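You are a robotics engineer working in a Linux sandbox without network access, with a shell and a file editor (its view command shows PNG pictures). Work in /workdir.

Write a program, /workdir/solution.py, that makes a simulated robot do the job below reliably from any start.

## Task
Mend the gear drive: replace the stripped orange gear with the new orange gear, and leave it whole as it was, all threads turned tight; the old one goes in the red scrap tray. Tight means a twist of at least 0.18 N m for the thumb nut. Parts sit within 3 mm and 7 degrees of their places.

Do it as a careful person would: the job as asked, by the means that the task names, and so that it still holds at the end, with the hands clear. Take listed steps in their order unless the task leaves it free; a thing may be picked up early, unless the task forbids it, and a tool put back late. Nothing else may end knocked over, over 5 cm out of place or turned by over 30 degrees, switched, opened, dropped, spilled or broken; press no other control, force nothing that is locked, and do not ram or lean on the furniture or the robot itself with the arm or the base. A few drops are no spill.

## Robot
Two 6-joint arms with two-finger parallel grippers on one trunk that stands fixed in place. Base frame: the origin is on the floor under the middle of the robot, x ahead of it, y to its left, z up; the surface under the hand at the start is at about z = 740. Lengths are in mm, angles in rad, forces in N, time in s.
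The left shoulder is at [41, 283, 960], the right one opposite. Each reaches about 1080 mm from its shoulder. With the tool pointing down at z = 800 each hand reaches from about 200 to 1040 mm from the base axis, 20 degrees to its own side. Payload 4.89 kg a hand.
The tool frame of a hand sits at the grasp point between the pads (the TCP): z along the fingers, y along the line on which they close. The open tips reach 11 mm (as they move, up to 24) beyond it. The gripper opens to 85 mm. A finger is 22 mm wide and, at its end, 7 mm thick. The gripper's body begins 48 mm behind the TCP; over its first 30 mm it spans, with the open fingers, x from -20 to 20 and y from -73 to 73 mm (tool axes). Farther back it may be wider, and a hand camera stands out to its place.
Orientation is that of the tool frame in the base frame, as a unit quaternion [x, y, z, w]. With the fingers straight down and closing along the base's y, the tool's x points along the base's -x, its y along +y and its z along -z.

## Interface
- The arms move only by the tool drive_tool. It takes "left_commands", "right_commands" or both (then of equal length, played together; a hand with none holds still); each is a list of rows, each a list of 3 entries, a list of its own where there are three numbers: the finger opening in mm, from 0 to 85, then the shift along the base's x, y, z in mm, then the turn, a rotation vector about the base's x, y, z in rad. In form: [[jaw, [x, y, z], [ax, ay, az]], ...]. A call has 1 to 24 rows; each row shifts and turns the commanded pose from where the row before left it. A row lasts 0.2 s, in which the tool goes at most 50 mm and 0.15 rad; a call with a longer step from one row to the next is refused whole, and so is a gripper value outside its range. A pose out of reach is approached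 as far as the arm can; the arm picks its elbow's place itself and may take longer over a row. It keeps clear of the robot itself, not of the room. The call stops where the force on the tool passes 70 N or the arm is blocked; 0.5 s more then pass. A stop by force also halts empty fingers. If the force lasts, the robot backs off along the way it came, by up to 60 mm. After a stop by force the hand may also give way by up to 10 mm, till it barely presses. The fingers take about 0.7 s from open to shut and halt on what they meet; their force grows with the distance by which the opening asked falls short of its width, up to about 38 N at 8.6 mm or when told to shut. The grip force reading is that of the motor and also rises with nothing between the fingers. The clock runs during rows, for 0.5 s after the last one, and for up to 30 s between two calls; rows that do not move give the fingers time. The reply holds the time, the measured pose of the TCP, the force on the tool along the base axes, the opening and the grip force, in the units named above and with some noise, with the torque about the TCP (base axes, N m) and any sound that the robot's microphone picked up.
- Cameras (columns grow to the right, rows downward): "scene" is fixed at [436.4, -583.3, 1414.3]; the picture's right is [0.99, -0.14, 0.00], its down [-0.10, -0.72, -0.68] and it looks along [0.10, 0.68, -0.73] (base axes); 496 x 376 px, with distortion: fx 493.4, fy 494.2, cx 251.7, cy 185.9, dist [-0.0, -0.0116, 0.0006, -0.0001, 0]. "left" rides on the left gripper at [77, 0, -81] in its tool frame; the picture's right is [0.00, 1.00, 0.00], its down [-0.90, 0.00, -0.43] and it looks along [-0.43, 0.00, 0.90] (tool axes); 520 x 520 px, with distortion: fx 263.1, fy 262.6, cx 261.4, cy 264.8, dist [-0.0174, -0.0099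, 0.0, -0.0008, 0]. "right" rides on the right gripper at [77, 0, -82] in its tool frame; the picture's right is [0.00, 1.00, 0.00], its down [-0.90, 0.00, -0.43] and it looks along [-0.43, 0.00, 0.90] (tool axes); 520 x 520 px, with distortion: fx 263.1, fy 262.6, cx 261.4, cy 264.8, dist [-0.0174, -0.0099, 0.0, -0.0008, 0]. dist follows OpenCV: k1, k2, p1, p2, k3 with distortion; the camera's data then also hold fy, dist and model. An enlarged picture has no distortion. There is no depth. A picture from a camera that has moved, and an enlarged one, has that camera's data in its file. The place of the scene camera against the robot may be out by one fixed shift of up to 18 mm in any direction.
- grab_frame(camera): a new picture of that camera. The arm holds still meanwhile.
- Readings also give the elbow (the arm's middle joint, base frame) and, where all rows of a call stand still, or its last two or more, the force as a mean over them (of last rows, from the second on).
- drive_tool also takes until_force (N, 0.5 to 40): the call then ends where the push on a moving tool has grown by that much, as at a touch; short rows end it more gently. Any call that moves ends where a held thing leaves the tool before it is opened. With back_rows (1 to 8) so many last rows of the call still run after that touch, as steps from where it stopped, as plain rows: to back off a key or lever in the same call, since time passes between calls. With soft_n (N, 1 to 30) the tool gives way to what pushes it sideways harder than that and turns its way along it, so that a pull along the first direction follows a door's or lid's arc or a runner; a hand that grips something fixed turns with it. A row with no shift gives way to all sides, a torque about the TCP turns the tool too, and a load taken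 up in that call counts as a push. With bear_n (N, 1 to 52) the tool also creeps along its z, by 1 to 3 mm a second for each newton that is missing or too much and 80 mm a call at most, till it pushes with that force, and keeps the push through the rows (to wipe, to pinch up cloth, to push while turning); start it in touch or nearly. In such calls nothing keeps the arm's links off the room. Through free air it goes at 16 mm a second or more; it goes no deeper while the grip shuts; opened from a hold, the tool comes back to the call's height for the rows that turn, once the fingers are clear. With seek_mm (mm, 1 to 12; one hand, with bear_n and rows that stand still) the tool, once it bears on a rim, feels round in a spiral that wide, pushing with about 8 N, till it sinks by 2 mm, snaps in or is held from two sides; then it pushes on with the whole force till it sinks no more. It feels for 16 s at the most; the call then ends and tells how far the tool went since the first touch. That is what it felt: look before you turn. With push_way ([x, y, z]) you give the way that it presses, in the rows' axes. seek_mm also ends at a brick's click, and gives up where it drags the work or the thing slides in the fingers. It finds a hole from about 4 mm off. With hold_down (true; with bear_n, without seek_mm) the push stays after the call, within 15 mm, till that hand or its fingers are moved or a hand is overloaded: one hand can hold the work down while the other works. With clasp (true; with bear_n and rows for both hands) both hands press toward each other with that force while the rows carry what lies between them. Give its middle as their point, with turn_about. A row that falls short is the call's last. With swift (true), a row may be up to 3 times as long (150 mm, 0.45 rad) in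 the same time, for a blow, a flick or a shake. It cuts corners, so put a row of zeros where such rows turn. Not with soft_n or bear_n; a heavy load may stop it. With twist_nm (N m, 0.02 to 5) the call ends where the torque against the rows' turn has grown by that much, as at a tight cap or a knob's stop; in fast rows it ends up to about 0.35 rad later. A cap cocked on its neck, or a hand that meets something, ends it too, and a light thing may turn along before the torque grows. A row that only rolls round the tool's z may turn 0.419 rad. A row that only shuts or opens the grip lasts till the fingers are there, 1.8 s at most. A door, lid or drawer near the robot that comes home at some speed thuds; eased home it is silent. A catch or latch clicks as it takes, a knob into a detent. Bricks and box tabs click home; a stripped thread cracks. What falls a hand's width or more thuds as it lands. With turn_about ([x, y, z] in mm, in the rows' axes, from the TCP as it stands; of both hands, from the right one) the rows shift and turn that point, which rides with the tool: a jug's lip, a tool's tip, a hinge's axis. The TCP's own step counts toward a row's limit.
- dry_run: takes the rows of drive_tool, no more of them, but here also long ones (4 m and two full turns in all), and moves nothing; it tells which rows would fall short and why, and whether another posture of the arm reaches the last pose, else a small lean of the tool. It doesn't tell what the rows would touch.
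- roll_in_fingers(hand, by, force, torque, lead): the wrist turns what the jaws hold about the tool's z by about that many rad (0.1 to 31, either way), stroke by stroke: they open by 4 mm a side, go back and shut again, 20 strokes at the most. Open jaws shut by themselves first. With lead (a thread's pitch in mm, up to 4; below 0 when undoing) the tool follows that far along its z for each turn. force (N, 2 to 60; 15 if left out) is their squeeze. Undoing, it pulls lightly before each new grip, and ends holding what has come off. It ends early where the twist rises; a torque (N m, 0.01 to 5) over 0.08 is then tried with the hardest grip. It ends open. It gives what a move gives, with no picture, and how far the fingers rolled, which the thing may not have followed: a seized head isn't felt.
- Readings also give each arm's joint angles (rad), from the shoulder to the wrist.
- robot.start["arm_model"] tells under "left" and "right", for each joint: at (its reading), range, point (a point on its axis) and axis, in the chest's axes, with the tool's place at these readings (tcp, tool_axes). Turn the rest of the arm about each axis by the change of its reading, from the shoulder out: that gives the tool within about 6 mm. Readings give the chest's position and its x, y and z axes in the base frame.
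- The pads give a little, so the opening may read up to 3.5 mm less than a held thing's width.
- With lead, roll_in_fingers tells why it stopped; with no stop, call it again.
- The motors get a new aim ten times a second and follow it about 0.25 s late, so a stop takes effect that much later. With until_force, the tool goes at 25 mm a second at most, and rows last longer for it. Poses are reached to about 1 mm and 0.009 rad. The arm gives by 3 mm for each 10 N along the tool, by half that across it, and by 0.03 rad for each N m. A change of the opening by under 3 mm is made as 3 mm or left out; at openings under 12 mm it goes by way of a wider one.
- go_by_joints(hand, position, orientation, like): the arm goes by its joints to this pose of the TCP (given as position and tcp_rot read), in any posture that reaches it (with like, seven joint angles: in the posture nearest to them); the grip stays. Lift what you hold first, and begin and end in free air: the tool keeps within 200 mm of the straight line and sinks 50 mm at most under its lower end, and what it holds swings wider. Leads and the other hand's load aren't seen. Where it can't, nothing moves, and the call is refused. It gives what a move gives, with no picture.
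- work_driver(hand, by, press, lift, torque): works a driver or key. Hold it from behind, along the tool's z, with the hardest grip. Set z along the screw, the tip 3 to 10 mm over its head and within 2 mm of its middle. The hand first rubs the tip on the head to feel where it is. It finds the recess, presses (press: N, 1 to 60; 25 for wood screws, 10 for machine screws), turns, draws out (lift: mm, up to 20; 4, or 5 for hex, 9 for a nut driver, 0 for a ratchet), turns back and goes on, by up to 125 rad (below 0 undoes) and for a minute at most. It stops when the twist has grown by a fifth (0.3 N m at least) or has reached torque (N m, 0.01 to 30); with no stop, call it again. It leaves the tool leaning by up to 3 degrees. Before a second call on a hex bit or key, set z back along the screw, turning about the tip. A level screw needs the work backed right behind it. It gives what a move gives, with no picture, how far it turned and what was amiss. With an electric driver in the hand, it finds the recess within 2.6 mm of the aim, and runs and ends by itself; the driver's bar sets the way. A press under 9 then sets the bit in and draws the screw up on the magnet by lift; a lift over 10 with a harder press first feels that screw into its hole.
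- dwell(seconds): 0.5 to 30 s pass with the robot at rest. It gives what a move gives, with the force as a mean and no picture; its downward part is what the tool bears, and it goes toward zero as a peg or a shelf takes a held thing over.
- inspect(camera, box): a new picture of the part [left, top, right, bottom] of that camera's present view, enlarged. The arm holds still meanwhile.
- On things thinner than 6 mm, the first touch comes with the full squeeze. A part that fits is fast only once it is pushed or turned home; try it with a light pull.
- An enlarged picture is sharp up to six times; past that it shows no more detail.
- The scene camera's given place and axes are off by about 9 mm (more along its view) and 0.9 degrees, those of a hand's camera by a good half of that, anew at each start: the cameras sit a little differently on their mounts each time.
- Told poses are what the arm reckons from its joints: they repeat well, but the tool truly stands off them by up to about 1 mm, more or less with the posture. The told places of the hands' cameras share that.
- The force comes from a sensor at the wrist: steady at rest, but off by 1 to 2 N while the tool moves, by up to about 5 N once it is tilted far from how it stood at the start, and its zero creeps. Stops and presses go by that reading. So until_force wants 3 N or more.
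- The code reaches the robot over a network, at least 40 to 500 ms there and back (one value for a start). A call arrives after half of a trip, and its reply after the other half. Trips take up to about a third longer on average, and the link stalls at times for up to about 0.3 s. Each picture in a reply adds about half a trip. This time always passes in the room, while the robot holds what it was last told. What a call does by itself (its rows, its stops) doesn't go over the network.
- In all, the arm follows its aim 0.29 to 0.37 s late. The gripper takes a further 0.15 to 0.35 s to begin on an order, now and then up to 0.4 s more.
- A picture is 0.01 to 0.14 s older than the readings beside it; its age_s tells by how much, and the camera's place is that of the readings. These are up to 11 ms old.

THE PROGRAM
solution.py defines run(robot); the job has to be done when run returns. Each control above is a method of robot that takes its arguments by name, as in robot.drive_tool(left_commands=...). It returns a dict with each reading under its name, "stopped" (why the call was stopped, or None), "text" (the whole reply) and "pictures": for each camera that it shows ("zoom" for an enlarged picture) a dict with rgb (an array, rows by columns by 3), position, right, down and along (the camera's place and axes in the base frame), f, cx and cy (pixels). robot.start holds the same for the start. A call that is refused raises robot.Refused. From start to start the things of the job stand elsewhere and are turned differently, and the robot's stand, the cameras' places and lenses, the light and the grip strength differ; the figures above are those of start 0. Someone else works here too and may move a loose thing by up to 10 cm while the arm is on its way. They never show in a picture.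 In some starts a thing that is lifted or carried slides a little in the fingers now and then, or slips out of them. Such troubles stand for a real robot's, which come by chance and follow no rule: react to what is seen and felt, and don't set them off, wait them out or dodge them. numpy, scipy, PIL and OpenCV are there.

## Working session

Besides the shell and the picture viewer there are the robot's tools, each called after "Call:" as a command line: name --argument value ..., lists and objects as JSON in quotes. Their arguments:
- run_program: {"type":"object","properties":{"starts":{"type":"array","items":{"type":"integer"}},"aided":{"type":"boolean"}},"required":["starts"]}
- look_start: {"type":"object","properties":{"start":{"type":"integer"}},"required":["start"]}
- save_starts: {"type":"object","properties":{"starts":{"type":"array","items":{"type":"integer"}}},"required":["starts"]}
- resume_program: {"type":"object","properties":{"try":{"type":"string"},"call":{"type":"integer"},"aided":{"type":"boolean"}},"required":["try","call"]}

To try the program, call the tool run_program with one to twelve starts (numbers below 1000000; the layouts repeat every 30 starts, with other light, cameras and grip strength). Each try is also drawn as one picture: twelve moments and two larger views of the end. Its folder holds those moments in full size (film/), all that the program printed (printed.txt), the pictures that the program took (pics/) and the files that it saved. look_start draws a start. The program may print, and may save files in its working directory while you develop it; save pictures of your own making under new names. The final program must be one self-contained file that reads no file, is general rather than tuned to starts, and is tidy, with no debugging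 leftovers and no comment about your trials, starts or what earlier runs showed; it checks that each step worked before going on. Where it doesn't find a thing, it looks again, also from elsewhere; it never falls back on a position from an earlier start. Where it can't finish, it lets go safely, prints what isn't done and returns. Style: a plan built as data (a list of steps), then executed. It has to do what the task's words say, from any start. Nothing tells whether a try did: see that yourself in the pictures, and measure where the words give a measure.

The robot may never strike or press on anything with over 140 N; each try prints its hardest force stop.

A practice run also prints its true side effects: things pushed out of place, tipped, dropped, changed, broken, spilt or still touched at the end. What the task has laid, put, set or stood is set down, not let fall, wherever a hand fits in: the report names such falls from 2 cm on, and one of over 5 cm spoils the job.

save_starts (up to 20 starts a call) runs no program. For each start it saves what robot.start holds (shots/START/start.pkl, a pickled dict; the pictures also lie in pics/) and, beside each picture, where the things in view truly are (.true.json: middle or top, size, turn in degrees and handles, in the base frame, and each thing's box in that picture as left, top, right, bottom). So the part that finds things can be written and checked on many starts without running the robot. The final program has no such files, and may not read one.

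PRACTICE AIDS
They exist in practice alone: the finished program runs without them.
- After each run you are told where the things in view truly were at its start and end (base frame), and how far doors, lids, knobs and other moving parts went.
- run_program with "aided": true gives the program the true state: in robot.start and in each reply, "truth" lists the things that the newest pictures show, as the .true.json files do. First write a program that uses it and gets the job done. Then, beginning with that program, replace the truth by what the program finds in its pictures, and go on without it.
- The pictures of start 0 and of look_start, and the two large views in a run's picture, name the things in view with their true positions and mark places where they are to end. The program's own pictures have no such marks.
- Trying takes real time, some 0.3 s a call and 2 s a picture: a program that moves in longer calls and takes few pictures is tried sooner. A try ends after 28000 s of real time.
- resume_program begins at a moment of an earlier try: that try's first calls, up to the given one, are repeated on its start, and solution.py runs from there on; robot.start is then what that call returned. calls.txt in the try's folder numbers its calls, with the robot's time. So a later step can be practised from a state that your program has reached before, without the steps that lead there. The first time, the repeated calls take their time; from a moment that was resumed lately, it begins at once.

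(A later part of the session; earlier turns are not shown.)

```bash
        """Search the whole board for a part that lies level. Gives the likeliest places if it was at none of them."""
        kind = part.kind
        self.survey()
        area = self.map.places(self.board)
        low, high = area.min(axis=0) - 30, area.max(axis=0) + 30
        plane = Pose.level(*(low + high) / 2, self.floor + kind.thickness)
        self.travel(self.hand.pose.nudged([*aside, 0, 0, 0, 0]), rest=1)
        views = [self.hand.zoom([*(low + (high - low) * (u, v)), plane.t[2]], 105)
                 for u in (1 / 4, 3 / 4) for v in (1 / 8, 3 / 8, 5 / 8, 7 / 8)]
        cell, tried = 2 * kind.cell, []
        for _ in range(2):
            avoid = [other.pose.t for other in self.others(part)] + [guess.t for guess in tried]
            score, guess = match(views, kind.outline, plane, (high - low) / 2, kind.yaws(cell, np.pi / 2), cell, avoid)
            trace("search", part.name, score, guess)
            if self.look_closely(part, guess, 24.0, rises):
                return []
            tried.append(guess)
        return tried

    def look_round(self, kind, place, reach, scale):
        """Pictures of a place from several sides."""
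        area = self.map.places(self.board)[:, 0]
        views = []
        for x, y in scale * np.array(TOUR):
            x = np.clip(place[0] + x, area.min() + 70, area.max() - 10)
            self.travel(Pose.level(x, place[1] + y, self.floor + 60 + 130 * scale), rest=3)
            views.append(self.hand.zoom(place, kind.radius + reach))
        return views

    def search_tumbled(self, part, near):
        """Search round a place for a part that may lie on other things, at any tilt. Tells whether it was found."""
        kind = part.kind
        self.clear_view()
        views = self.look_round(kind, [*near.t[:2], self.floor + 20], 100, 1.0)
        places, axes = tumbles(kind, near, self.ground(part), self.chance)
        avoid = [other.pose.t for other in self.others(part) if other.kind.thickness == kind.thickness]
        score, pose = hunt(views, kind, places, axes, avoid, self.chance)
        trace("hunt", part.name, near, score, pose)
        views = self.look_round(kind, pose.t, 14, 0.5)
        score, pose = hunt(views, kind, np.tile(pose.t, (600, 1)), np.tile(pose.axes, (600, 1, 1)), avoid, self.chance)
        pose, support, _ = fit(views, lambda eye: outline_seen(kind.edges, eye), kind.face_up(pose), [2, 2, 2, 0.1, 0.1, 0.1])
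        trace("tumbled", part.name, score, support, pose)
        if support < 0.45 or not looks_right(views, kind, pose):
            return False
        part.pose = pose
        return True

    def find(self, part, rises=(0.0, 4.0, -4.0)):
        """Find a part: where it was last seen, level anywhere on the board, or else wherever it has fallen."""
        last = part.pose
        if last is not None and last.tilt < 4 * DEG and self.look_closely(part, last, 12.0 if self.on_drive(part) else 20.0, rises):
            return
        for aside in ((0, 0), (-60, -120), (0, 120)):
            guesses = self.search_board(part, rises, aside)
            if not guesses:
                return
            if last is not None and any(self.search_tumbled(part, near) for near in (last, guesses[0])):
                return
        if last is not None:
            for x, y in ((x, y) for y in (-90, 90, -250, 250) for x in (-100, 40)):
                if self.search_tumbled(part, self.drive * Pose((x, y, 0))):
                    return
        raise Trouble(f"the {part.name} is nowhere to be seen")

    def look_in_hand(self):
        """Measure how the carried part sits between the fingers. Tells whether it is seen to be held squarely."""
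        self.check_hold()
        kind = self.carried.kind
        guess = self.hand.pose * self.held
        for reach, rises in ((5.0, (0.0, -2.5)), (14.0, (0.0, -3.0, 3.0, -6.0, 6.0, -9.0))) if self.holds_squarely() else ():
            views = self.views_of(kind, guess, reach + 2)
            pose = locate(views, kind, guess, reach, rises, 2 * DEG if kind is STRIP else np.inf)
            if pose is not None:
                self.held = self.hand.pose_in(views[0]).inverse() * pose
                trace("held", self.carried.name, self.held, self.hand.gap)
                return self.holds_squarely()
        self.hand.drive(self.hand.rest(1))
        self.check_hold()
        return False

    # ---- picking up and putting down

    def holds_squarely(self):
        return self.held.tilt < 25 * DEG and np.linalg.norm(self.held.t[:2]) < 12 and self.held_gap > 0.65 * self.carried.kind.width

    def check_hold(self):
        if self.carried is not None and self.hand.gap < 0.6 * self.held_gap:
            part, self.carried = self.carried, None
            lost = self.hand.pose * self.held
            part.pose = Pose.level(*lost.t[:2], self.floor + part.kind.thickness, lost.yaw)
            raise Trouble(f"the {part.name} has slipped out of the fingers")

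    def pick_up(self, part):
        """Grip a part where it has just been seen, and lift it."""
        hand = self.hand
        choices = grasps(part.kind, part.pose, self.ground(part))
        choice = next((choice for choice in choices[:60] if hand.reaches(choice[0], self.carry_height)), None)
        if choice is None:
            raise Trouble(f"the fingers cannot get at the {part.name}")
        grasp, width, hand.jaw = choice
        before = grasp * Pose((0, 0, 17))
        self.travel(before)
        self.lower(hand.pose.t[2] - before.t[2])
        hand.settle(before, part.kind.span if self.on_drive(part) else 0.0)
        self.lower((hand.pose.t - grasp.t) @ grasp.axes[:, 2], grasp.axes[:, 2])
        hand.grip(0)
        trace("grasp", part.name, grasp, hand.pose, width, hand.gap)
        if not 3 < hand.gap < width + 4:
            hand.grip(choice[2])
            raise Trouble(f"the fingers missed the {part.name}")
        self.carried, self.held, self.held_gap = part, hand.pose.inverse() * part.pose, hand.gap
        if hand.feel(24, 4, force=7):
            hand.drive(hand.rest(2))
            self.check_hold()
            hand.feel(grasp.t[2] - hand.pose.t[2], GENTLE)
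            self.release()
            raise Trouble(f"the {part.name} is stuck")
        self.rise()

    def take(self, part):
        """Have a part squarely in the hand. One that lies awkwardly is first laid level on the board."""
        for _ in range(4):
            if self.carried is None:
                self.find(part)
                self.pick_up(part)
            if self.holds_squarely():
                return
            self.put_on_board()
        raise Trouble(f"the {part.name} cannot be gripped squarely")

    def hand_for(self, target, yaw):
        """The hand's pose that brings the carried part to a target, or to an equal one: that nearest to a yaw."""
        turn = nearest(0.0, self.carried.kind.period, yaw - (target * self.held.inverse()).yaw)
        return target * Pose.level(0, 0, 0, turn) * self.held.inverse()

    def release(self):
        part = self.carried
        part.pose = self.hand.pose * self.held
        self.carried = None
        self.hand.grip(min(OPEN, self.hand.gap + 12))

    def set_down(self, hand, surface):
        """Lower the carried part onto a surface, with the hand in a given pose but for its height, and let go."""
        part = self.carried
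        self.travel(hand)
        doubt = 2.5 if self.look_in_hand() else 20.0
        touch = self.hand.pose.t[2] - self.lowest_point() + surface
        self.lower(self.hand.pose.t[2] - touch - doubt - 2)
        touched = self.hand.feel(-2 * doubt - 8, GENTLE, force=4)
        self.hand.drive(self.hand.rest(1))
        self.check_hold()
        trace("set down", part.name, touched, self.hand.pose.t[2] - touch)
        if not touched or self.hand.pose.t[2] > touch + doubt:
            raise Trouble(f"the {part.name} did not come down on a level place")
        self.release()
        part.pose = Pose.level(*part.pose.t[:2], surface + part.kind.thickness, part.pose.yaw)
        self.rise()

    def free_places(self, kind, near, leave_out=None):
        """Places on the board with room for a part and the fingers round it, the nearest first."""
        taken = self.taken.copy()
        if leave_out is not None:
            taken &= ~self.map.covered_by(leave_out.pose.at(kind.points), 9)
        room = self.map.room(self.board & ~taken & (self.ground(leave_out).heights < self.floor + 1))
        places = self.map.places(room > kind.width / 2 + 31)
        along = turned(self.drive.yaw * UP)[:2, 1]
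        for y in np.linspace(-kind.span, kind.span, 9):
            places = places[self.map.read(room, places + y * along) > 30]
        while len(places):
            best = places[np.linalg.norm(places - near[:2], axis=1).argmin()]
            yield best
            places = places[np.linalg.norm(places - best, axis=1) > 30]

    def laying_poses(self, place):
        """Poses of the hand that lay the carried part level on a place, or as nearly as the hand can lean."""
        kind = self.carried.kind
        faces = [held for held in (self.held, kind.flipped(self.held)) if held.axes[2, 2] > -0.3]
        for held in sorted(faces, key=lambda held: -held.axes[2, 2]):
            axis = np.cross(held.axes[:, 2], UP)
            lean = Pose(axes=turned(unit(axis + 1e-9) * min(np.arccos(held.axes[2, 2].clip(-1, 1)), 42 * DEG)))
            length = (lean * held).axes[:, 1]
            yaws = self.drive.yaw - np.arctan2(-length[0], length[1]) + np.array([-np.pi, 0, np.pi]) if kind is STRIP \
                else np.array([0, -1, 1]) * np.pi / 2
            for yaw in sorted(yaws[np.abs(yaws) < 2.2], key=lambda yaw: abs(yaw - 0.1)):
                hand = Pose.level(0, 0, 0, yaw) * lean
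                body = (hand * held).at(kind.points)
                yield Pose(np.r_[place - body[:, :2].mean(axis=0), self.floor - body[:, 2].min()], hand.axes)

    def put_on_board(self):
        """Set the carried part down on the nearest free place that the arm reaches."""
        part = self.carried
        ground = self.ground(part)
        for place in self.free_places(part.kind, self.hand.pose.t, part):
            for hand in self.laying_poses(place):
                points = hand.at(hand_points(self.hand.gap, 6))
                points[:, 2] += max(0.0, self.floor - points[:, 2].min())
                if points[:, 2].argmin() < FINGER_POINTS and (points[:, 2] >= ground(points, 4) - 0.1).all() and \
                        self.hand.reaches(hand.raised(-10), self.carry_height):
                    self.taken |= self.map.covered_by([place], 10)
                    self.set_down(hand, self.floor)
                    return
        raise Trouble(f"there is no room on the board for the {part.name}")

    # ---- turning a nut

    def nut_top(self, nut):
        """Look at a nut on its stud, between the fingers, and note its pose. Gives its height above the board."""
        for reach, rises in ((5.0, (0.0, 3.0, -3.0)), (10.0, (0.0, 2.0, -2.0, 4.0, -4.0, 6.0, -6.0))):
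            pose = locate(self.views_of(NUT, nut.pose, reach + 2), NUT, nut.pose, reach, rises)
            if pose is not None:
                nut.pose = pose
                trace("nut", pose, self.hand.gap)
                return pose.t[2] - self.drive.t[2]
        raise Trouble(f"the {nut.name} cannot be made out on its stud")

    def wind_back(self, nut, direction, height, swing=STROKE):
        """With the fingers open round a nut, turn the wrist back for a stroke in a direction, square to the flats."""
        hand = self.hand
        yaw = nearest(nut.pose.yaw + NUT.closing - np.pi / 2, NUT.period, hand.heading - direction * swing / 2)
        hand.drive(hand.grip_row(NUT.width + 12) + hand.roll_rows(yaw - hand.yaw, self.floor + height - hand.pose.t[2]))

    def grip_nut(self, nut):
        self.hand.grip(NUT.width - 16)
        if abs(self.hand.gap - NUT.width) > 3.5:
            raise Trouble(f"the fingers missed the {nut.name}")

    def stroke(self, nut, direction, height, **options):
        """Turn a nut by one stroke, up its stud (1) or down it (-1). Tells whether the twist stopped it."""
        hand = self.hand
        self.wind_back(nut, direction, height)
        self.grip_nut(nut)
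        before = hand.yaw
        stopped = hand.play(hand.roll_rows(direction * STROKE, direction * PITCH * STROKE / (2 * np.pi)), **options)
        nut.pose = nut.pose.nudged([0, 0, PITCH * (hand.yaw - before) / (2 * np.pi), 0, 0, hand.yaw - before])
        return bool(stopped)

    def straddle(self, nut, height):
        """Bring the open fingers down round a nut on its stud."""
        hand = self.hand
        if hand.pose.t[2] > self.floor + height + 12 and not self.look_closely(nut, nut.pose, 12.0, (0.0, 3.0, -3.0, 6.0, -6.0)):
            raise Trouble(f"the {nut.name} is not on its stud")
        hand.grip(NUT.width + 15)
        over = Pose.level(*nut.pose.t[:2], self.floor + height, hand.yaw)
        hand.move(over.at_height(hand.pose.t[2]))
        self.lower(hand.pose.t[2] - over.t[2])
        hand.settle(over)

    # ---- the steps of the plan

    def clear_left_hand(self):
        shift = LEFT_HAND_REST - self.robot.dwell(seconds=0.5)["left_position"]
        rows = [[OPEN, [0, 0, shift[2] / 4], STILL]] * 4 + [[OPEN, [shift[0] / 18, shift[1] / 18, 0], STILL]] * 18
        if np.linalg.norm(self.robot.drive_tool(left_commands=rows)["left_position"] - LEFT_HAND_REST) > 30:
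            raise Trouble("the left hand did not get there")
        self.hand.move(self.hand.pose.at_height(self.floor + OVERVIEW))

    def find_roughly(self, name):
        """Find a part while the camera's mounting error is still unknown."""
        self.find(self.parts[name], rises=np.arange(-15, 16, 3.0))

    def feel_board(self, name):
        """Touch the board beside a part to learn its height."""
        hand = self.hand
        hand.jaw = 30.0
        for place in self.free_places(NUT, self.parts[name].pose.t):
            pose = Pose.level(*place, self.floor + tip_reach(hand.jaw))
            if hand.reaches(pose.raised(-15), self.carry_height):
                self.travel(pose)
                self.lower(hand.pose.t[2] - pose.t[2] - 12)
                if hand.feel(-24, GENTLE, force=4) and abs(hand.pose.t[2] - pose.t[2]) < 8:
                    self.floor = hand.pose.t[2] - tip_reach(hand.gap) + 0.2
                    trace("floor", self.floor)
                    self.rise()
                    return
        raise Trouble("the board was not felt")

    def calibrate(self, name):
        """Work out how the camera truly sits on the hand from several views of one part."""
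        part = self.parts[name]
        self.hand.mount_error = Pose()
        self.find_roughly(name)
        guess = Pose.level(*part.pose.t[:2], self.floor + part.kind.thickness, part.pose.yaw)
        views, rows, gaps = [], [], []
        for x, y, z, yaw in CALIBRATION_VIEWS:
            self.travel(Pose.level(guess.t[0] + x, guess.t[1] + y, self.floor + z, yaw), rest=3)
            view = self.hand.zoom(guess.t, 48)
            seen = locate([view], part.kind, guess, 24.0, np.arange(-15, 16, 3.0), 3 * DEG)
            if seen is None:
                raise Trouble(f"the {name} is no longer where it was")
            ray, axes = seen.t - view.camera.t, view.told.axes
            across = np.eye(3) - np.outer(unit(ray), unit(ray))
            views.append(view)
            rows.append(np.hstack([across[:, :2], -across @ axes, -np.cross(ray, across) @ axes]))
            gaps.append(across @ (seen.t - guess.t))
        rows.append(np.diag(0.3 / np.array([50, 50, 5, 5, 5, 0.01, 0.01, 0.01])))
        rough = np.linalg.lstsq(np.vstack(rows), np.concatenate(gaps + [np.zeros(8)]), rcond=None)[0]
        pose, support, error = fit(views, part.kind.outline, guess.nudged(np.r_[rough[:2], 0, 0, 0, 0]),
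                                   [5, 5, FIXED, FIXED, FIXED, 0.1], (2, 1.5, 1, 0.7, 0.5, 0.5), Pose().nudged(rough[2:]))
        trace("calibrated", pose, support, "MOUNT", json.dumps([*error.t, *Rotation.from_matrix(error.axes).as_rotvec()]))
        if support < 0.7:
            raise Trouble(f"the views of the {name} do not agree")
        part.pose, self.hand.mount_error = pose, error

    def study_drive(self, *names):
        """Measure the drive and note that the named parts are on it."""
        self.drive = None
        self.survey()
        for _ in range(2):
            for part in map(self.parts.get, names):
                part.pose = self.drive * Pose((0, part.along, part.home_top))
            self.look_at_drive()

    def unscrew(self, name):
        """Turn a nut until it sits loose on its stud."""
        nut = self.parts[name]
        grip_height = TIGHT_NUT_TOP + 11.5
        self.straddle(nut, grip_height)
        spare = 3
        for count in range(16):
            if self.stroke(nut, 1, grip_height + min(0.7 * count, 5.0)):
                raise Trouble(f"the {name} does not turn")
            if self.nut_top(nut) > LOOSE_NUT_TOP - 0.8:
                if spare == 0:
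                    break
                spare -= 1
        else:
            raise Trouble(f"the {name} does not come up")
        self.hand.grip(NUT.width + 15)
        self.nut_top(nut)
        self.rise()

    def lay_aside(self, name):
        """Move a part from the drive to the board."""
        part = self.parts[name]
        if self.carried is None:
            self.survey()
        for _ in range(4):
            if self.carried is None:
                self.find(part)
                if part.pose.tilt < 4 * DEG and part.pose.t[2] < self.floor + part.kind.thickness + 2:
                    return
                self.pick_up(part)
            self.put_on_board()
        raise Trouble(f"the {name} does not come to lie on the board")

    def scrap(self, name):
        """Lay a part in the middle of the tray."""
        part = self.parts[name]
        try:
            self.take(part)
        except Trouble:
            if self.carried is not None or not self.in_tray(part):
                raise
            self.recover()
        else:
            self.look_at_tray()
            hand = Pose.level(0, 0, 0, nearest(self.tray.yaw + np.pi / 2, np.pi, 0.1))
            goal = Pose.level(*self.tray.t[:2], self.floor + TRAY_FLOOR + part.kind.thickness, (hand * self.held).yaw)
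            self.set_down(goal * self.held.inverse(), self.floor + TRAY_FLOOR)
        self.check_scrapped(name)

    def check_scrapped(self, name):
        part = self.parts[name]
        self.find(part)
        self.look_at_tray()
        if not self.in_tray(part):
            raise Trouble(f"the {name} is not in the tray")

    def seat(self, part, top):
        """A part's pose on its peg or studs, with its top at a height above the board."""
        return self.drive * Pose.level(0, part.along, top, self.mesh_yaw if part.kind is NEW_GEAR else 0.0)

    def put_on(self, name):
        """Put a part on its peg or studs. It is let go only once it is seen to be right down."""
        part, hand = self.parts[name], self.hand
        kind = part.kind
        entry = (PEG_TOP if kind is NEW_GEAR else STUD_TOP) - (part.rest_top - kind.thickness)
        self.take(part)
        for x, y, turn in SEATING_OFFSETS:
            self.look_at_drive()
            seat = self.seat(part, part.rest_top).nudged([x, y, 0, 0, 0, turn * (kind is NEW_GEAR)])
            target = self.hand_for(seat, 0.0 if kind is NUT else self.drive.yaw + np.pi / 2)
            self.travel(target)
            self.lower(hand.pose.t[2] - target.t[2] - entry - 7)
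            if not self.look_in_hand():
                break
            target = self.hand_for(seat, hand.yaw)
            hand.settle(target.raised(entry + 2.5), kind.span)
            trace("settled", hand.pose, target)
            hand.feel(-entry - 6, 2)
            if not self.look_in_hand():
                break
            proud = (hand.pose * self.held).t[2] - seat.t[2]
            trace("proud", name, proud, hand.pose, target)
            if abs(proud) < 1.3:
                self.release()
                if kind is not NUT:
                    self.check_fitted(name)
                return
            hand.feel(entry + 4 - proud, 4, force=8)
        self.put_on_board()
        raise Trouble(f"the {name} does not go on as it is held")

    def screw_down(self, name):
        """Run a nut down its stud until it is snug on the strip."""
        nut = self.parts[name]
        grip_height = TIGHT_NUT_TOP + 12.5
        self.straddle(nut, grip_height + 2)
        top, stalls = self.nut_top(nut), 0
        for _ in range(20):
            stopped = self.stroke(nut, -1, max(grip_height, top + 9), twist_nm=SNUG)
            top = self.nut_top(nut)
            if stopped and top < TIGHT_NUT_TOP + 1.0:
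                return
            stalls = stalls + 1 if stopped else 0
            if stalls == 2:
                self.stroke(nut, 1, max(grip_height, top + 9))
                stalls = 0
        raise Trouble(f"the {name} does not go down")

    def tighten(self, name):
        """Turn a nut slowly until it withstands a steady twist."""
        nut, hand = self.parts[name], self.hand
        if hand.pose.t[2] > self.floor + TIGHT_NUT_TOP + 25:
            self.straddle(nut, TIGHT_NUT_TOP + 12)
        for _ in range(6):
            hand.grip(NUT.width + 12)
            self.nut_top(nut)
            self.wind_back(nut, -1, TIGHT_NUT_TOP + 12, swing=1.0)
            zero = hand.steady_twist()
            self.grip_nut(nut)
            if not hand.play(hand.roll_rows(-0.9, pace=0.04), twist_nm=TIGHT):
                continue
            for _ in range(6):
                hand.drive(hand.roll_rows(-0.04))
                twist = zero - hand.steady_twist()
                trace("proof", twist, zero, hand.gap, hand.yaw / DEG)
                if twist > PROOF and self.nut_top(nut) < TIGHT_NUT_TOP + 1.0:
                    hand.grip(NUT.width + 15)
                    self.rise()
                    return
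        raise Trouble(f"the {name} does not get tight")

    def check_fitted(self, *names):
        """See that parts are in their places on the drive."""
        views = self.look_at_drive()
        for part in map(self.parts.get, names):
            home = self.seat(part, part.home_top)
            pose = locate(views, part.kind, home, 5.0, spread=2 * DEG if part.kind is STRIP else np.inf)
            trace("fitted", part.name, pose and home.inverse() * pose)
            if pose is None or np.linalg.norm(pose.t - home.t) > 2.5 or pose.tilt > 4 * DEG or \
                    (part.kind is STRIP and abs((home.inverse() * pose).yaw) > 3 * DEG):
                raise Trouble(f"the {part.name} is not in its place")
            part.pose = pose

    def withdraw(self):
        self.clear_view()
        self.travel(Pose.level(self.hand.pose.t[0] - 60, self.hand.pose.t[1], self.floor + OVERVIEW))

    # ---- when something goes wrong

    def recover(self):
        """Get the hand clear after a trouble, keeping hold of what it still has."""
        hand = self.hand
        try:
            hand.read(self.robot.dwell(seconds=0.5))
            self.check_hold()
        except Trouble:
            pass
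        if self.carried is None and hand.gap > 3:
            hand.play(hand.grip_row(min(OPEN, max(hand.jaw, hand.gap + 10 * (hand.jaw < hand.gap - 2)))))
        if hand.pose.t[2] < self.carry_height - 3:
            hand.feel(self.carry_height - hand.pose.t[2], 5, force=10)

    def give_up(self):
        """Put down what is held, and clear the hand."""
        for action in (self.put_on_board, self.put_on_board, self.put_down_here):
            if self.carried is not None:
                try:
                    action()
                except (Trouble, self.robot.Refused):
                    self.recover()
        try:
            self.withdraw()
        except (Trouble, self.robot.Refused) as trouble:
            print(f"The hand is not clear: {trouble}")

    def put_down_here(self):
        self.hand.feel(TABLE_TOP - self.hand.pose.t[2], 2)
        self.release()


# Each step: what it is for, the method that does it, and the parts it is about.
PLAN = [
    ("move the left hand out of the way", Job.clear_left_hand, ()),
    ("find the new gear", Job.find_roughly, ("new gear",)),
    ("feel the height of the board", Job.feel_board, ("new gear",)),
    ("calibrate the hand's camera", Job.calibrate, ("new gear",)),
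    ("measure the drive", Job.study_drive, ("first nut", "second nut", "strip", "old gear")),
    ("unscrew the first nut", Job.unscrew, ("first nut",)),
    ("lay the first nut aside", Job.lay_aside, ("first nut",)),
    ("unscrew the second nut", Job.unscrew, ("second nut",)),
    ("lay the second nut aside", Job.lay_aside, ("second nut",)),
    ("lay the strip aside", Job.lay_aside, ("strip",)),
    ("put the stripped gear in the scrap tray", Job.scrap, ("old gear",)),
    ("put the new gear on its peg", Job.put_on, ("new gear",)),
    ("put the strip back", Job.put_on, ("strip",)),
    ("put the second nut on its stud", Job.put_on, ("second nut",)),
    ("screw the second nut down", Job.screw_down, ("second nut",)),
    ("tighten the second nut", Job.tighten, ("second nut",)),
    ("put the first nut on its stud", Job.put_on, ("first nut",)),
    ("screw the first nut down", Job.screw_down, ("first nut",)),
    ("tighten the first nut", Job.tighten, ("first nut",)),
    ("check that the drive is whole", Job.check_fitted, ("strip", "first nut", "second nut")),
    ("check that the stripped gear lies in the tray", Job.check_scrapped, ("old gear",)),
    ("draw the hand clear", Job.withdraw, ()),
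]
ATTEMPTS = 6


def run(robot):
    job = Job(robot)
    for number, (purpose, action, names) in enumerate(PLAN):
        for _ in range(ATTEMPTS):
            try:
                trace("step", purpose)
                action(job, *names)
                break
            except (Trouble, robot.Refused) as trouble:
                print(f"Trouble while trying to {purpose}: {trouble}")
                job.recover()
        else:
            job.give_up()
            print("Not done: " + "; ".join(step[0] for step in PLAN[number:]))
            return
    print("The drive is mended and the stripped gear lies in the scrap tray.")
PY
python - <<'PY'
s=open('/workdir/dev/p2_vision.py').read()
s=s.replace("def __init__(self, views, kind, place, cell):\n        self.kind, self.layers = kind, []","def __init__(self, views, kind, place, cell, avoid):\n        self.kind, self.avoid, self.layers = kind, avoid, []")
s=s.replace("""        possible = lowest > TABLE_TOP - 3
""","""        possible = lowest > TABLE_TOP - 3
        for place in self.avoid:
            possible &= np.linalg.norm(places - place, axis=1) > 8
""")
s=s.replace("def hunt(views, kind, places, axes, chance):","def hunt(views, kind, places, axes, avoid, chance):")
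s=s.replace("""    The best of the many poses given are improved by random steps, on an ever finer scale.""","""    The best of the many poses given are improved by random steps, on an ever finer scale. The places
    in `avoid` are left out.""")
s=s.replace("Clues(views, kind, middle, cell)","Clues(views, kind, middle, cell, avoid)")
open('/workdir/dev/p2_vision.py','w').write(s)
s=open('/workdir/dev/p2b_map.py').read()
s=s.replace('''        """The middle of the red tray, within or next to an area, and the direction of its longer side."""''','''        """The pose of the red tray's rim, within or next to an area, or None. Its x runs along the longer side."""''')
s=s.replace("return np.array(middle), angle * DEG + (sides[1] > sides[0]) * np.pi / 2","return Pose.level(*middle, self.z, angle * DEG + (sides[1] > sides[0]) * np.pi / 2)")
s=s.replace("        self.cell = cell\n","        self.z, self.cell = z, cell\n")
open('/workdir/dev/p2b_map.py','w').write(s)
s=open('/workdir/dev/p4_parts.py').read()
s=s.replace("TRAY_FLOOR, TRAY_RIM = 4.0, 24.0\n","TRAY_FLOOR, TRAY_RIM, TRAY_HALF = 4.0, 24.0, np.array([55.0, 50.0])\n")
open('/workdir/dev/p4_parts.py','w').write(s)
s=open('/workdir/dev/p3_hand.py').read()
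s=s.replace('''        self.twist = reply["right_moment"][2]
''','')
s=s.replace('''    def reaches(self''','''    def steady_twist(self):
        """The torque about the vertical, as a mean of some readings at rest."""
        return np.mean([self.robot.dwell(seconds=0.5)["right_moment"][2] for _ in range(2)])

    def reaches(self''')
s=s.replace('''def hand_points(width, margin):
    """Points all over the hand, and over what its fingers sweep as they close by `margin` on a thing."""''','''FINGER_POINTS = 240


def hand_points(width, margin):
    """Points all over the hand, first those that its fingers sweep as they close by `margin` on a thing."""''')
open('/workdir/dev/p3_hand.py','w').write(s)
PY
grep -n "def tray" -A8 p2b_map.py
```

```text
65:    def tray(self, area):
66-        """The pose of the red tray's rim, within or next to an area, or None. Its x runs along the longer side."""
67-        for patch in self.patches(self.coloured(0, 14) & self.covered_by(area, 70), 3):
68-            middle, sides, angle = cv2.minAreaRect(self.places(patch).astype(np.float32))
69-            if 92 < min(sides) < 125 and 103 < max(sides) < 135 and patch.sum() * self.cell ** 2 > 0.55 * np.prod(sides):
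70-                return Pose.level(*middle, self.z, angle * DEG + (sides[1] > sides[0]) * np.pi / 2)
71-        return None
72-
73-
```

```bash
cd /workdir/dev; ls; wc -l p*.py; cat build.sh; cat p1_geom.py p2_vision.py
```

```text
a1.py
a2.py
a3.py
a4.py
a5.py
a6.py
aided1.py
all.py
base.py
build.sh
cp.py
data.py
fix.pkl
lab.py
m0.png
m1.png
m2.png
m3.png
m4.png
mont.py
p1_geom.py
p2_vision.py
p2b_map.py
p3_hand.py
p4_parts.py
p5_job.py
p9_dev.py
summ.py
summ2.py
t.png
t0.py
t1.py
t2.png
t2.py
t3.py
t4.py
t5.py
t6.py
t7.py
tile.py
u1.py
u2.py
v0.py
v1
  142 p1_geom.py
  212 p2_vision.py
   94 p2b_map.py
  141 p3_hand.py
  168 p4_parts.py
  755 p5_job.py
   32 p9_dev.py
 1544 total
#!/bin/bash
# build.sh dev|final [extra file]
cd /workdir/dev
cat p1_geom.py p2_vision.py p2b_map.py p3_hand.py p4_parts.py p5_job.py > all.py
if [ "$1" = dev ]; then cat all.py p9_dev.py $2 > ../solution.py; else python - <<'PY'
import re
s=open('all.py').read()
s=re.sub(r'(?m)^ *trace\(.*\)\n','',s)
open('../solution.py','w').write(s)
PY
fi
cd /tmp && python -m py_compile /workdir/solution.py && wc -l /workdir/solution.py
"""Mend the gear drive with the right hand, guided by that hand's camera.

Lengths are in mm and angles in rad. The job is the list PLAN at the end of this file.
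"""
from dataclasses import dataclass

import cv2
import numpy as np
from scipy.spatial.transform import Rotation

UP = np.array([0.0, 0.0, 1.0])
DEG = np.pi / 180
TABLE_TOP = 740.0


class Trouble(Exception):
    """A step did not work out."""


# ---------------------------------------------------------------- geometry

def turned(vector):
    return Rotation.from_rotvec(vector).as_matrix()


def unit(v):
    return v / np.linalg.norm(v, axis=-1, keepdims=True)


def nearest(angle, period, wanted):
    """The angle that equals `angle`, give or take whole periods, and lies nearest to `wanted`."""
    return angle + period * np.round((wanted - angle) / period)


class Pose:
    """A place and an orientation."""

    def __init__(self, t=(0, 0, 0), axes=np.eye(3)):
        self.t = np.array(t, float)
        self.axes = np.array(axes, float)

    @classmethod
    def level(cls, x, y, z, yaw=0.0):
        return cls((x, y, z), turned(yaw * UP))

    def __mul__(self, other):
        return Pose(self.at(other.t), self.axes @ other.axes)

    def inverse(self):
        return Pose(-self.t @ self.axes, self.axes.T)

    def at(self, points):
        return np.asarray(points, float) @ self.axes.T + self.t

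    def raised(self, rise):
        return Pose(self.t + rise * UP, self.axes)

    def at_height(self, z):
        return self.raised(z - self.t[2])

    def nudged(self, change):
        """Shifted along and turned about the parent frame's axes."""
        return Pose(self.t + change[:3], turned(change[3:6]) @ self.axes)

    @property
    def yaw(self):
        return np.arctan2(self.axes[1, 0] - self.axes[0, 1], self.axes[0, 0] + self.axes[1, 1])

    @property
    def lean(self):
        """The turn that is left beside the yaw, as a rotation vector."""
        return Rotation.from_matrix(self.axes @ turned(-self.yaw * UP)).as_rotvec()

    @property
    def tilt(self):
        return np.linalg.norm(self.lean)


# An outline is an array of edge points, each with its place, its normal and its tangent.

def outline(points, normals):
    return np.stack([points, normals, np.cross(UP, normals)], axis=1)


def polygon(corners, z=0.0, spacing=1.5):
    corners = np.array([(x, y, z) for x, y in corners], float)
    points, normals = [], []
    for a, b in zip(corners, np.roll(corners, -1, axis=0)):
        count = max(1, round(np.linalg.norm(b - a) / spacing))
        points += [a + (b - a) * (k + 0.5) / count for k in range(count)]
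        normals += [np.cross(unit(b - a), UP)] * count
    return outline(np.array(points), np.array(normals))


def rectangle(half_x, half_y, y=0.0, z=0.0, spacing=1.5):
    corners = [(-half_x, y - half_y), (half_x, y - half_y), (half_x, y + half_y), (-half_x, y + half_y)]
    return polygon(corners, z, spacing)


def circle(radius, y=0.0, z=0.0, count=24):
    angles = np.arange(count) * 2 * np.pi / count
    normals = np.stack([np.cos(angles), np.sin(angles), 0 * angles], axis=1)
    return outline([0, y, z] + radius * normals, normals)


def gear_outline(teeth):
    """The rim of a module 4 gear with a tooth on its x axis."""
    flank = [(2 * teeth - 4.56, 3.0), (2 * teeth - 0.2, 2.42), (2 * teeth + 3.48, 1.12)]
    tooth = np.array([(r, -w, 0) for r, w in flank] + [(r, w, 0) for r, w in flank[::-1]])
    return polygon(np.vstack([tooth @ turned(2 * np.pi * k / teeth * UP).T for k in range(teeth)])[:, :2])


def post_sides(radius, y, heights, eye):
    """The two lines that bound an upright cylinder as it is seen from `eye`."""
    side = unit(np.cross(UP, np.array([0, y, 0]) - eye))
    return np.array([[[0, y, z] + sign * radius * side, sign * side, UP] for z in heights for sign in (-1, 1)])


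def solid_edges(rim, holes, thickness):
    """The edges of a flat part, each point with its place, the normals of the two faces that meet there, and its tangent."""
    faces = []
    for z, way in ((0.0, UP), (-thickness, -UP)):
        for shape, walled in ((rim, 1), (holes, 0)):
            places, normals, tangents = shape.transpose(1, 0, 2)
            faces.append(np.stack([places + z * UP, 0 * places + way, walled * normals, tangents], axis=1))
    return np.vstack(faces)


def facing(edges, eyes):
    """Which edges of a solid lie on a face that is turned toward an eye, or toward each of several."""
    places = edges[:, 0]
    first, second = (eyes @ edges[:, k].T > (places * edges[:, k]).sum(axis=1) + 1e-3 for k in (1, 2))
    return first | second


def outline_seen(edges, eye):
    places, _, _, tangents = edges[facing(edges, eye)].transpose(1, 0, 2)
    return np.stack([places, unit(np.cross(tangents, places - eye)), tangents], axis=1)


def lattice(xs, ys, zs):
    return np.stack(np.meshgrid(xs, ys, zs), axis=-1).reshape(-1, 3)


# ---------------------------------------------------------------- vision

FIXED = 1e-5


class View:
    """An enlarged picture, which is free of distortion, and the pose of its camera."""

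    def __init__(self, picture, mount_error):
        self.told = Pose(picture["position"], np.array([picture[k] for k in ("right", "down", "along")]).T)
        self.camera = self.told * mount_error
        self.focal = picture["f"]
        self.centre = np.array([picture["cx"], picture["cy"]])
        self.rgb = np.asarray(picture["rgb"], np.float32)
        self.smooth = cv2.GaussianBlur(self.rgb, (0, 0), 0.8)

    def pixel_size(self, point):
        return max((point - self.camera.t) @ self.camera.axes[:, 2], 30.0) / self.focal

    def sample(self, points, image):
        """The image's values at a 2-D array of points in space, and which of those are in view."""
        seen = (points - self.camera.t) @ self.camera.axes
        uv = (self.focal * seen[..., :2] / np.maximum(seen[..., 2:], 1.0) + self.centre).astype(np.float32)
        inside = ((uv > 2) & (uv < np.array(image.shape[1::-1]) - 3)).all(axis=-1)
        return cv2.remap(image, uv[..., 0], uv[..., 1], cv2.INTER_LINEAR, borderMode=cv2.BORDER_REPLICATE), inside

    def plan_view(self, plane, cells_x, cells_y, cell):
        """The picture redrawn on a plane, for so many cells to either side of its origin."""
        x, y = np.meshgrid(np.arange(-cells_x, cells_x + 1), np.arange(-cells_y, cells_y + 1))
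        image = cv2.GaussianBlur(self.rgb, (0, 0), max(0.8, 0.8 * cell / self.pixel_size(plane.t)))
        return self.sample(plane.at(cell * np.stack([x, y, 0 * x], axis=-1)), image)


def edge_field(image, inside):
    """Thinned edges as the cosine and sine of twice their direction; faint ones count nearly in full."""
    gx, gy = (cv2.Sobel(image, cv2.CV_32F, *order) / 8 for order in ((1, 0), (0, 1)))
    angle = np.arctan2((2 * gx * gy).sum(axis=2), (gx * gx - gy * gy).sum(axis=2)) / 2
    size = np.sqrt((gx * gx + gy * gy).sum(axis=2))
    x, y = np.meshgrid(*(np.arange(n, dtype=np.float32) for n in size.shape[::-1]))
    ridge = inside.copy()
    for sign in (-1, 1):
        ridge &= size >= cv2.remap(size, x + sign * np.cos(angle), y + sign * np.sin(angle), cv2.INTER_LINEAR)
    grain = 2.5 * np.percentile(size[inside], 25) + 0.1 if inside.any() else 1.0
    weight = ridge * size ** 4 / (size ** 4 + np.float32(grain) ** 4)
    return np.stack([weight * np.cos(2 * angle), weight * np.sin(2 * angle)], axis=-1)


def match(views, shape, plane, reach, yaws, cell, avoid=()):
    """Where a flat outline agrees best with the edges within `reach` of the plane's origin: (score, pose).

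    The places in `avoid` are left out.
    """
    size = int(np.linalg.norm(shape[:, 0], axis=1).max() / cell) + 2
    cells_x, cells_y = (np.broadcast_to(reach, 2) / cell).astype(int)
    field, cover = 0, 0
    for view in views:
        image, inside = view.plan_view(plane, cells_x + size, cells_y + size, cell)
        field, cover = field + edge_field(image, inside), cover + inside
    field = cv2.GaussianBlur((field / np.maximum(cover, 1)[..., None]).astype(np.float32), (0, 0), 1.2) * 3.0
    best = (-np.inf, plane)
    for yaw in yaws:
        points, normals, _ = (shape @ turned(yaw * UP).T).transpose(1, 0, 2)
        columns, rows = np.round(points[:, :2] / cell).astype(int).T + size
        doubled = 2 * np.arctan2(normals[:, 1], normals[:, 0])
        stencil = np.zeros((2 * size + 1, 2 * size + 1, 2), np.float32)
        np.add.at(stencil, (rows, columns), np.stack([np.cos(doubled), np.sin(doubled)], axis=1) / len(shape))
        score = cv2.matchTemplate(field, stencil, cv2.TM_CCORR)
        for place in avoid:
            centre = plane.inverse().at(place)[:2] / cell + (cells_x, cells_y)
            cv2.circle(score, tuple(int(c) for c in centre), int(15 / cell), 0.0, -1)
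        row, column = np.unravel_index(score.argmax(), score.shape)
        if score[row, column] > best[0]:
            best = (score[row, column], plane * Pose.level((column - cells_x) * cell, (row - cells_y) * cell, 0, yaw))
    return best


def find_edges(view, shape, pose, reach):
    """Look for an edge along each normal of the posed outline.

    Gives the points, how far along its normal each one's edge lies (NaN for none), the normal of the
    plane through that edge and the camera, and the distance to that plane.
    """
    points, normals, tangents = (shape @ pose.axes.T).transpose(1, 0, 2)
    points = points + pose.t
    pace = 0.7 * view.pixel_size(points.mean(axis=0))
    steps = np.arange(-int(reach / pace) - 3, int(reach / pace) + 4) * pace
    lines = points[:, None] + steps[:, None] * normals[:, None]
    samples = [view.sample(lines + along * tangents[:, None], view.smooth) for along in (-0.3, -0.1, 0.1, 0.3)]
    colour = np.mean([values for values, _ in samples], axis=0)
    slope = np.linalg.norm(colour[:, 2:] - colour[:, :-2], axis=2)
    before, here, after = slope[:, :-2], slope[:, 1:-1], slope[:, 2:]
    merit = ((here >= before) & (here > after) & (here > 1.5)) * np.sqrt(here) * np.exp(-(steps[2:-2] / reach) ** 2)
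    pick = (np.arange(len(points)), merit.argmax(axis=1))
    bend = np.minimum(before[pick] - 2 * here[pick] + after[pick], -1e-6)
    offsets = steps[2:-2][pick[1]] + pace * (before[pick] - after[pick]) / (2 * bend)
    offsets[(merit[pick] == 0) | ~samples[0][1].all(axis=1)] = np.nan
    planes = unit(np.cross(tangents, points + offsets[:, None] * normals - view.camera.t))
    return points, offsets, planes, offsets * (planes * normals).sum(axis=1)


def fit(views, shape, pose, freedom, reaches=(1.2, 0.8, 0.5, 0.4), mount=None):
    """Fit an outline's pose to the edges in the views.

    `shape` is an outline, or makes one for a given place of the eye. `freedom` tells how far the six
    numbers of the pose may be off. With `mount`, the camera's mounting error is fitted too. Gives the pose,
    the share of the points in view that lie on an edge, and the mounting error.
    """
    stiffness = 1 / np.r_[freedom, [FIXED] * 6 if mount is None else [5, 5, 5, 0.02, 0.02, 0.02]] ** 2
    change = np.zeros(12)
    for reach in reaches:
        now = pose.nudged(change)
        rows, gaps = [], []
        for view in views:
            if mount is not None:
                view.camera = view.told * mount.nudged(change[6:])
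            edges = shape(now.inverse().at(view.camera.t)) if callable(shape) else shape
            edges = edges[view.sample(now.at(edges[:, :1]), view.smooth)[1][:, 0]]
            if len(edges):
                points, _, planes, gap = find_edges(view, edges, now, reach)
                rows.append(np.hstack([planes, np.cross(points - now.t, planes), -planes @ view.told.axes,
                                       -np.cross(points - view.camera.t, planes) @ view.told.axes]))
                gaps.append(gap)
        if not rows:
            return pose, 0.0, mount
        rows, gaps = np.vstack(rows), np.concatenate(gaps)
        found = ~np.isnan(gaps)
        rows, gaps, step = rows[found], gaps[found], np.zeros(12)
        for shrink in 0.8 ** np.arange(8):
            weights = (1 + ((gaps - rows @ step) / max(0.3 * reach * shrink, 0.08)) ** 2) ** -1.5 / 0.3 ** 2
            step = np.linalg.solve(rows.T @ (rows * weights[:, None]) + np.diag(stiffness),
                                   rows.T @ (weights * gaps) - stiffness * change)
        change += step
    support = (np.abs(gaps - rows @ step) < 0.15).sum() / len(found)
    return pose.nudged(change), support, None if mount is None else mount.nudged(change[6:])


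def darkness(image):
    """1 where an image is dark and grey like the board and the nuts, 0 where it is light or coloured."""
    value = image.max(axis=-1)
    return ((value < 150) & (np.ptp(image, axis=-1) < 0.35 * value + 4)).astype(np.float32)


class Clues:
    """The edges and the dark areas of some views, at a scale of `cell` mm, for trying many poses of a part."""

    def __init__(self, views, kind, place, cell, avoid):
        self.kind, self.avoid, self.layers = kind, avoid, []
        self.edges = kind.edges[::max(1, round(len(kind.edges) * cell / 240))].astype(np.float32)
        for view in views:
            scale = min(1.0, view.pixel_size(place) / cell)
            image = cv2.GaussianBlur(cv2.resize(view.rgb, None, fx=scale, fy=scale, interpolation=cv2.INTER_AREA), (0, 0), 0.7)
            field = edge_field(image, np.ones(image.shape[:2], bool)).astype(np.float32)
            alike = darkness(image) if kind.dark else 1 - darkness(image)
            self.layers.append((view.camera, np.float32(view.focal * scale), ((view.centre + 0.5) * scale - 0.5).astype(np.float32),
                                cv2.GaussianBlur(field, (0, 0), 1.2) * 3.0, cv2.GaussianBlur(alike, (0, 0), 1.0)))

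    def scores(self, places, axes):
        """How well the part agrees with the views in each of many poses."""
        return np.concatenate([self.score_batch(places[k:k + 500], axes[k:k + 500]) for k in range(0, len(places), 500)])

    def score_batch(self, places, axes):
        agreement = length = likeness = 0
        for camera, focal, centre, field, alike in self.layers:
            turn = (camera.axes.T @ axes).astype(np.float32).transpose(1, 0, 2)
            shift = ((places - camera.t) @ camera.axes).astype(np.float32).T[..., None]

            def project(points, image):
                x, y, z = turn @ points.T.astype(np.float32) + shift
                u, v = x / z, y / z
                return u, v, cv2.remap(image, focal * u + centre[0], focal * v + centre[1], cv2.INTER_LINEAR)

            u, v, found = project(self.edges[:, 0], field)
            x, y, z = turn @ self.edges[:, 3].T
            du, dv = x - u * z, y - v * z
            size = np.sqrt(du * du + dv * dv) + 1e-6
            shown = facing(self.edges, -(turn * shift).sum(axis=0))
            agreement += (shown * (found[..., 0] * (dv * dv - du * du) - 2 * found[..., 1] * du * dv) / size).sum(axis=1)
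            length += (shown * size).sum(axis=1)
            likeness += project(self.kind.core, alike)[2].mean(axis=1) / len(self.layers)
        lowest = (axes[:, 2] @ self.edges[:, 0].T).min(axis=1) + places[:, 2]
        possible = lowest > TABLE_TOP - 3
        for place in self.avoid:
            possible &= np.linalg.norm(places - place, axis=1) > 8
        return possible * likeness * agreement / np.sqrt((length + 1) * len(self.layers) * len(self.edges) / 2)


def hunt(views, kind, places, axes, avoid, chance):
    """The pose of a part, at any tilt, that agrees best with the views: (score, pose).

    The best of the many poses given are improved by random steps, on an ever finer scale. The places
    in `avoid` are left out.
    """
    middle = places.mean(axis=0)
    half_x, half_y = kind.rim[:, 0, :2].max(axis=0)
    for cell, count, rounds in ((1.8, 600, 4), (1.1, 200, 6), (0.7, 50, 8), (0.45, 12, 10)):
        clues = Clues(views, kind, middle, cell, avoid)
        scores = clues.scores(places, axes)
        best = np.argsort(-scores)[:count]
        places, axes, scores = places[best], axes[best], scores[best]
        for _ in range(rounds):
            steps = chance.standard_t(2, (count, 30, 6)) * (chance.random((count, 30, 6)) < 0.6)
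            steps *= cell * np.array([0.6, 0.6 * half_y / half_x, 1.5, 1.5 / half_y, 1.2 / half_x, 0.6 / half_y])
            steps[:, :3, 5] += np.pi
            new_places = places[:, None] + steps[..., :3] @ axes.transpose(0, 2, 1)
            new_axes = axes[:, None] @ turned(steps[..., 3:].reshape(-1, 3)).reshape(count, -1, 3, 3)
            new_scores = clues.scores(new_places.reshape(-1, 3), new_axes.reshape(-1, 3, 3)).reshape(count, -1)
            better = np.flatnonzero(new_scores.max(axis=1) > scores)
            pick = better, new_scores[better].argmax(axis=1)
            places[better], axes[better], scores[better] = new_places[pick], new_axes[pick], new_scores[pick]
    return scores.max(), Pose(places[scores.argmax()], axes[scores.argmax()])
```

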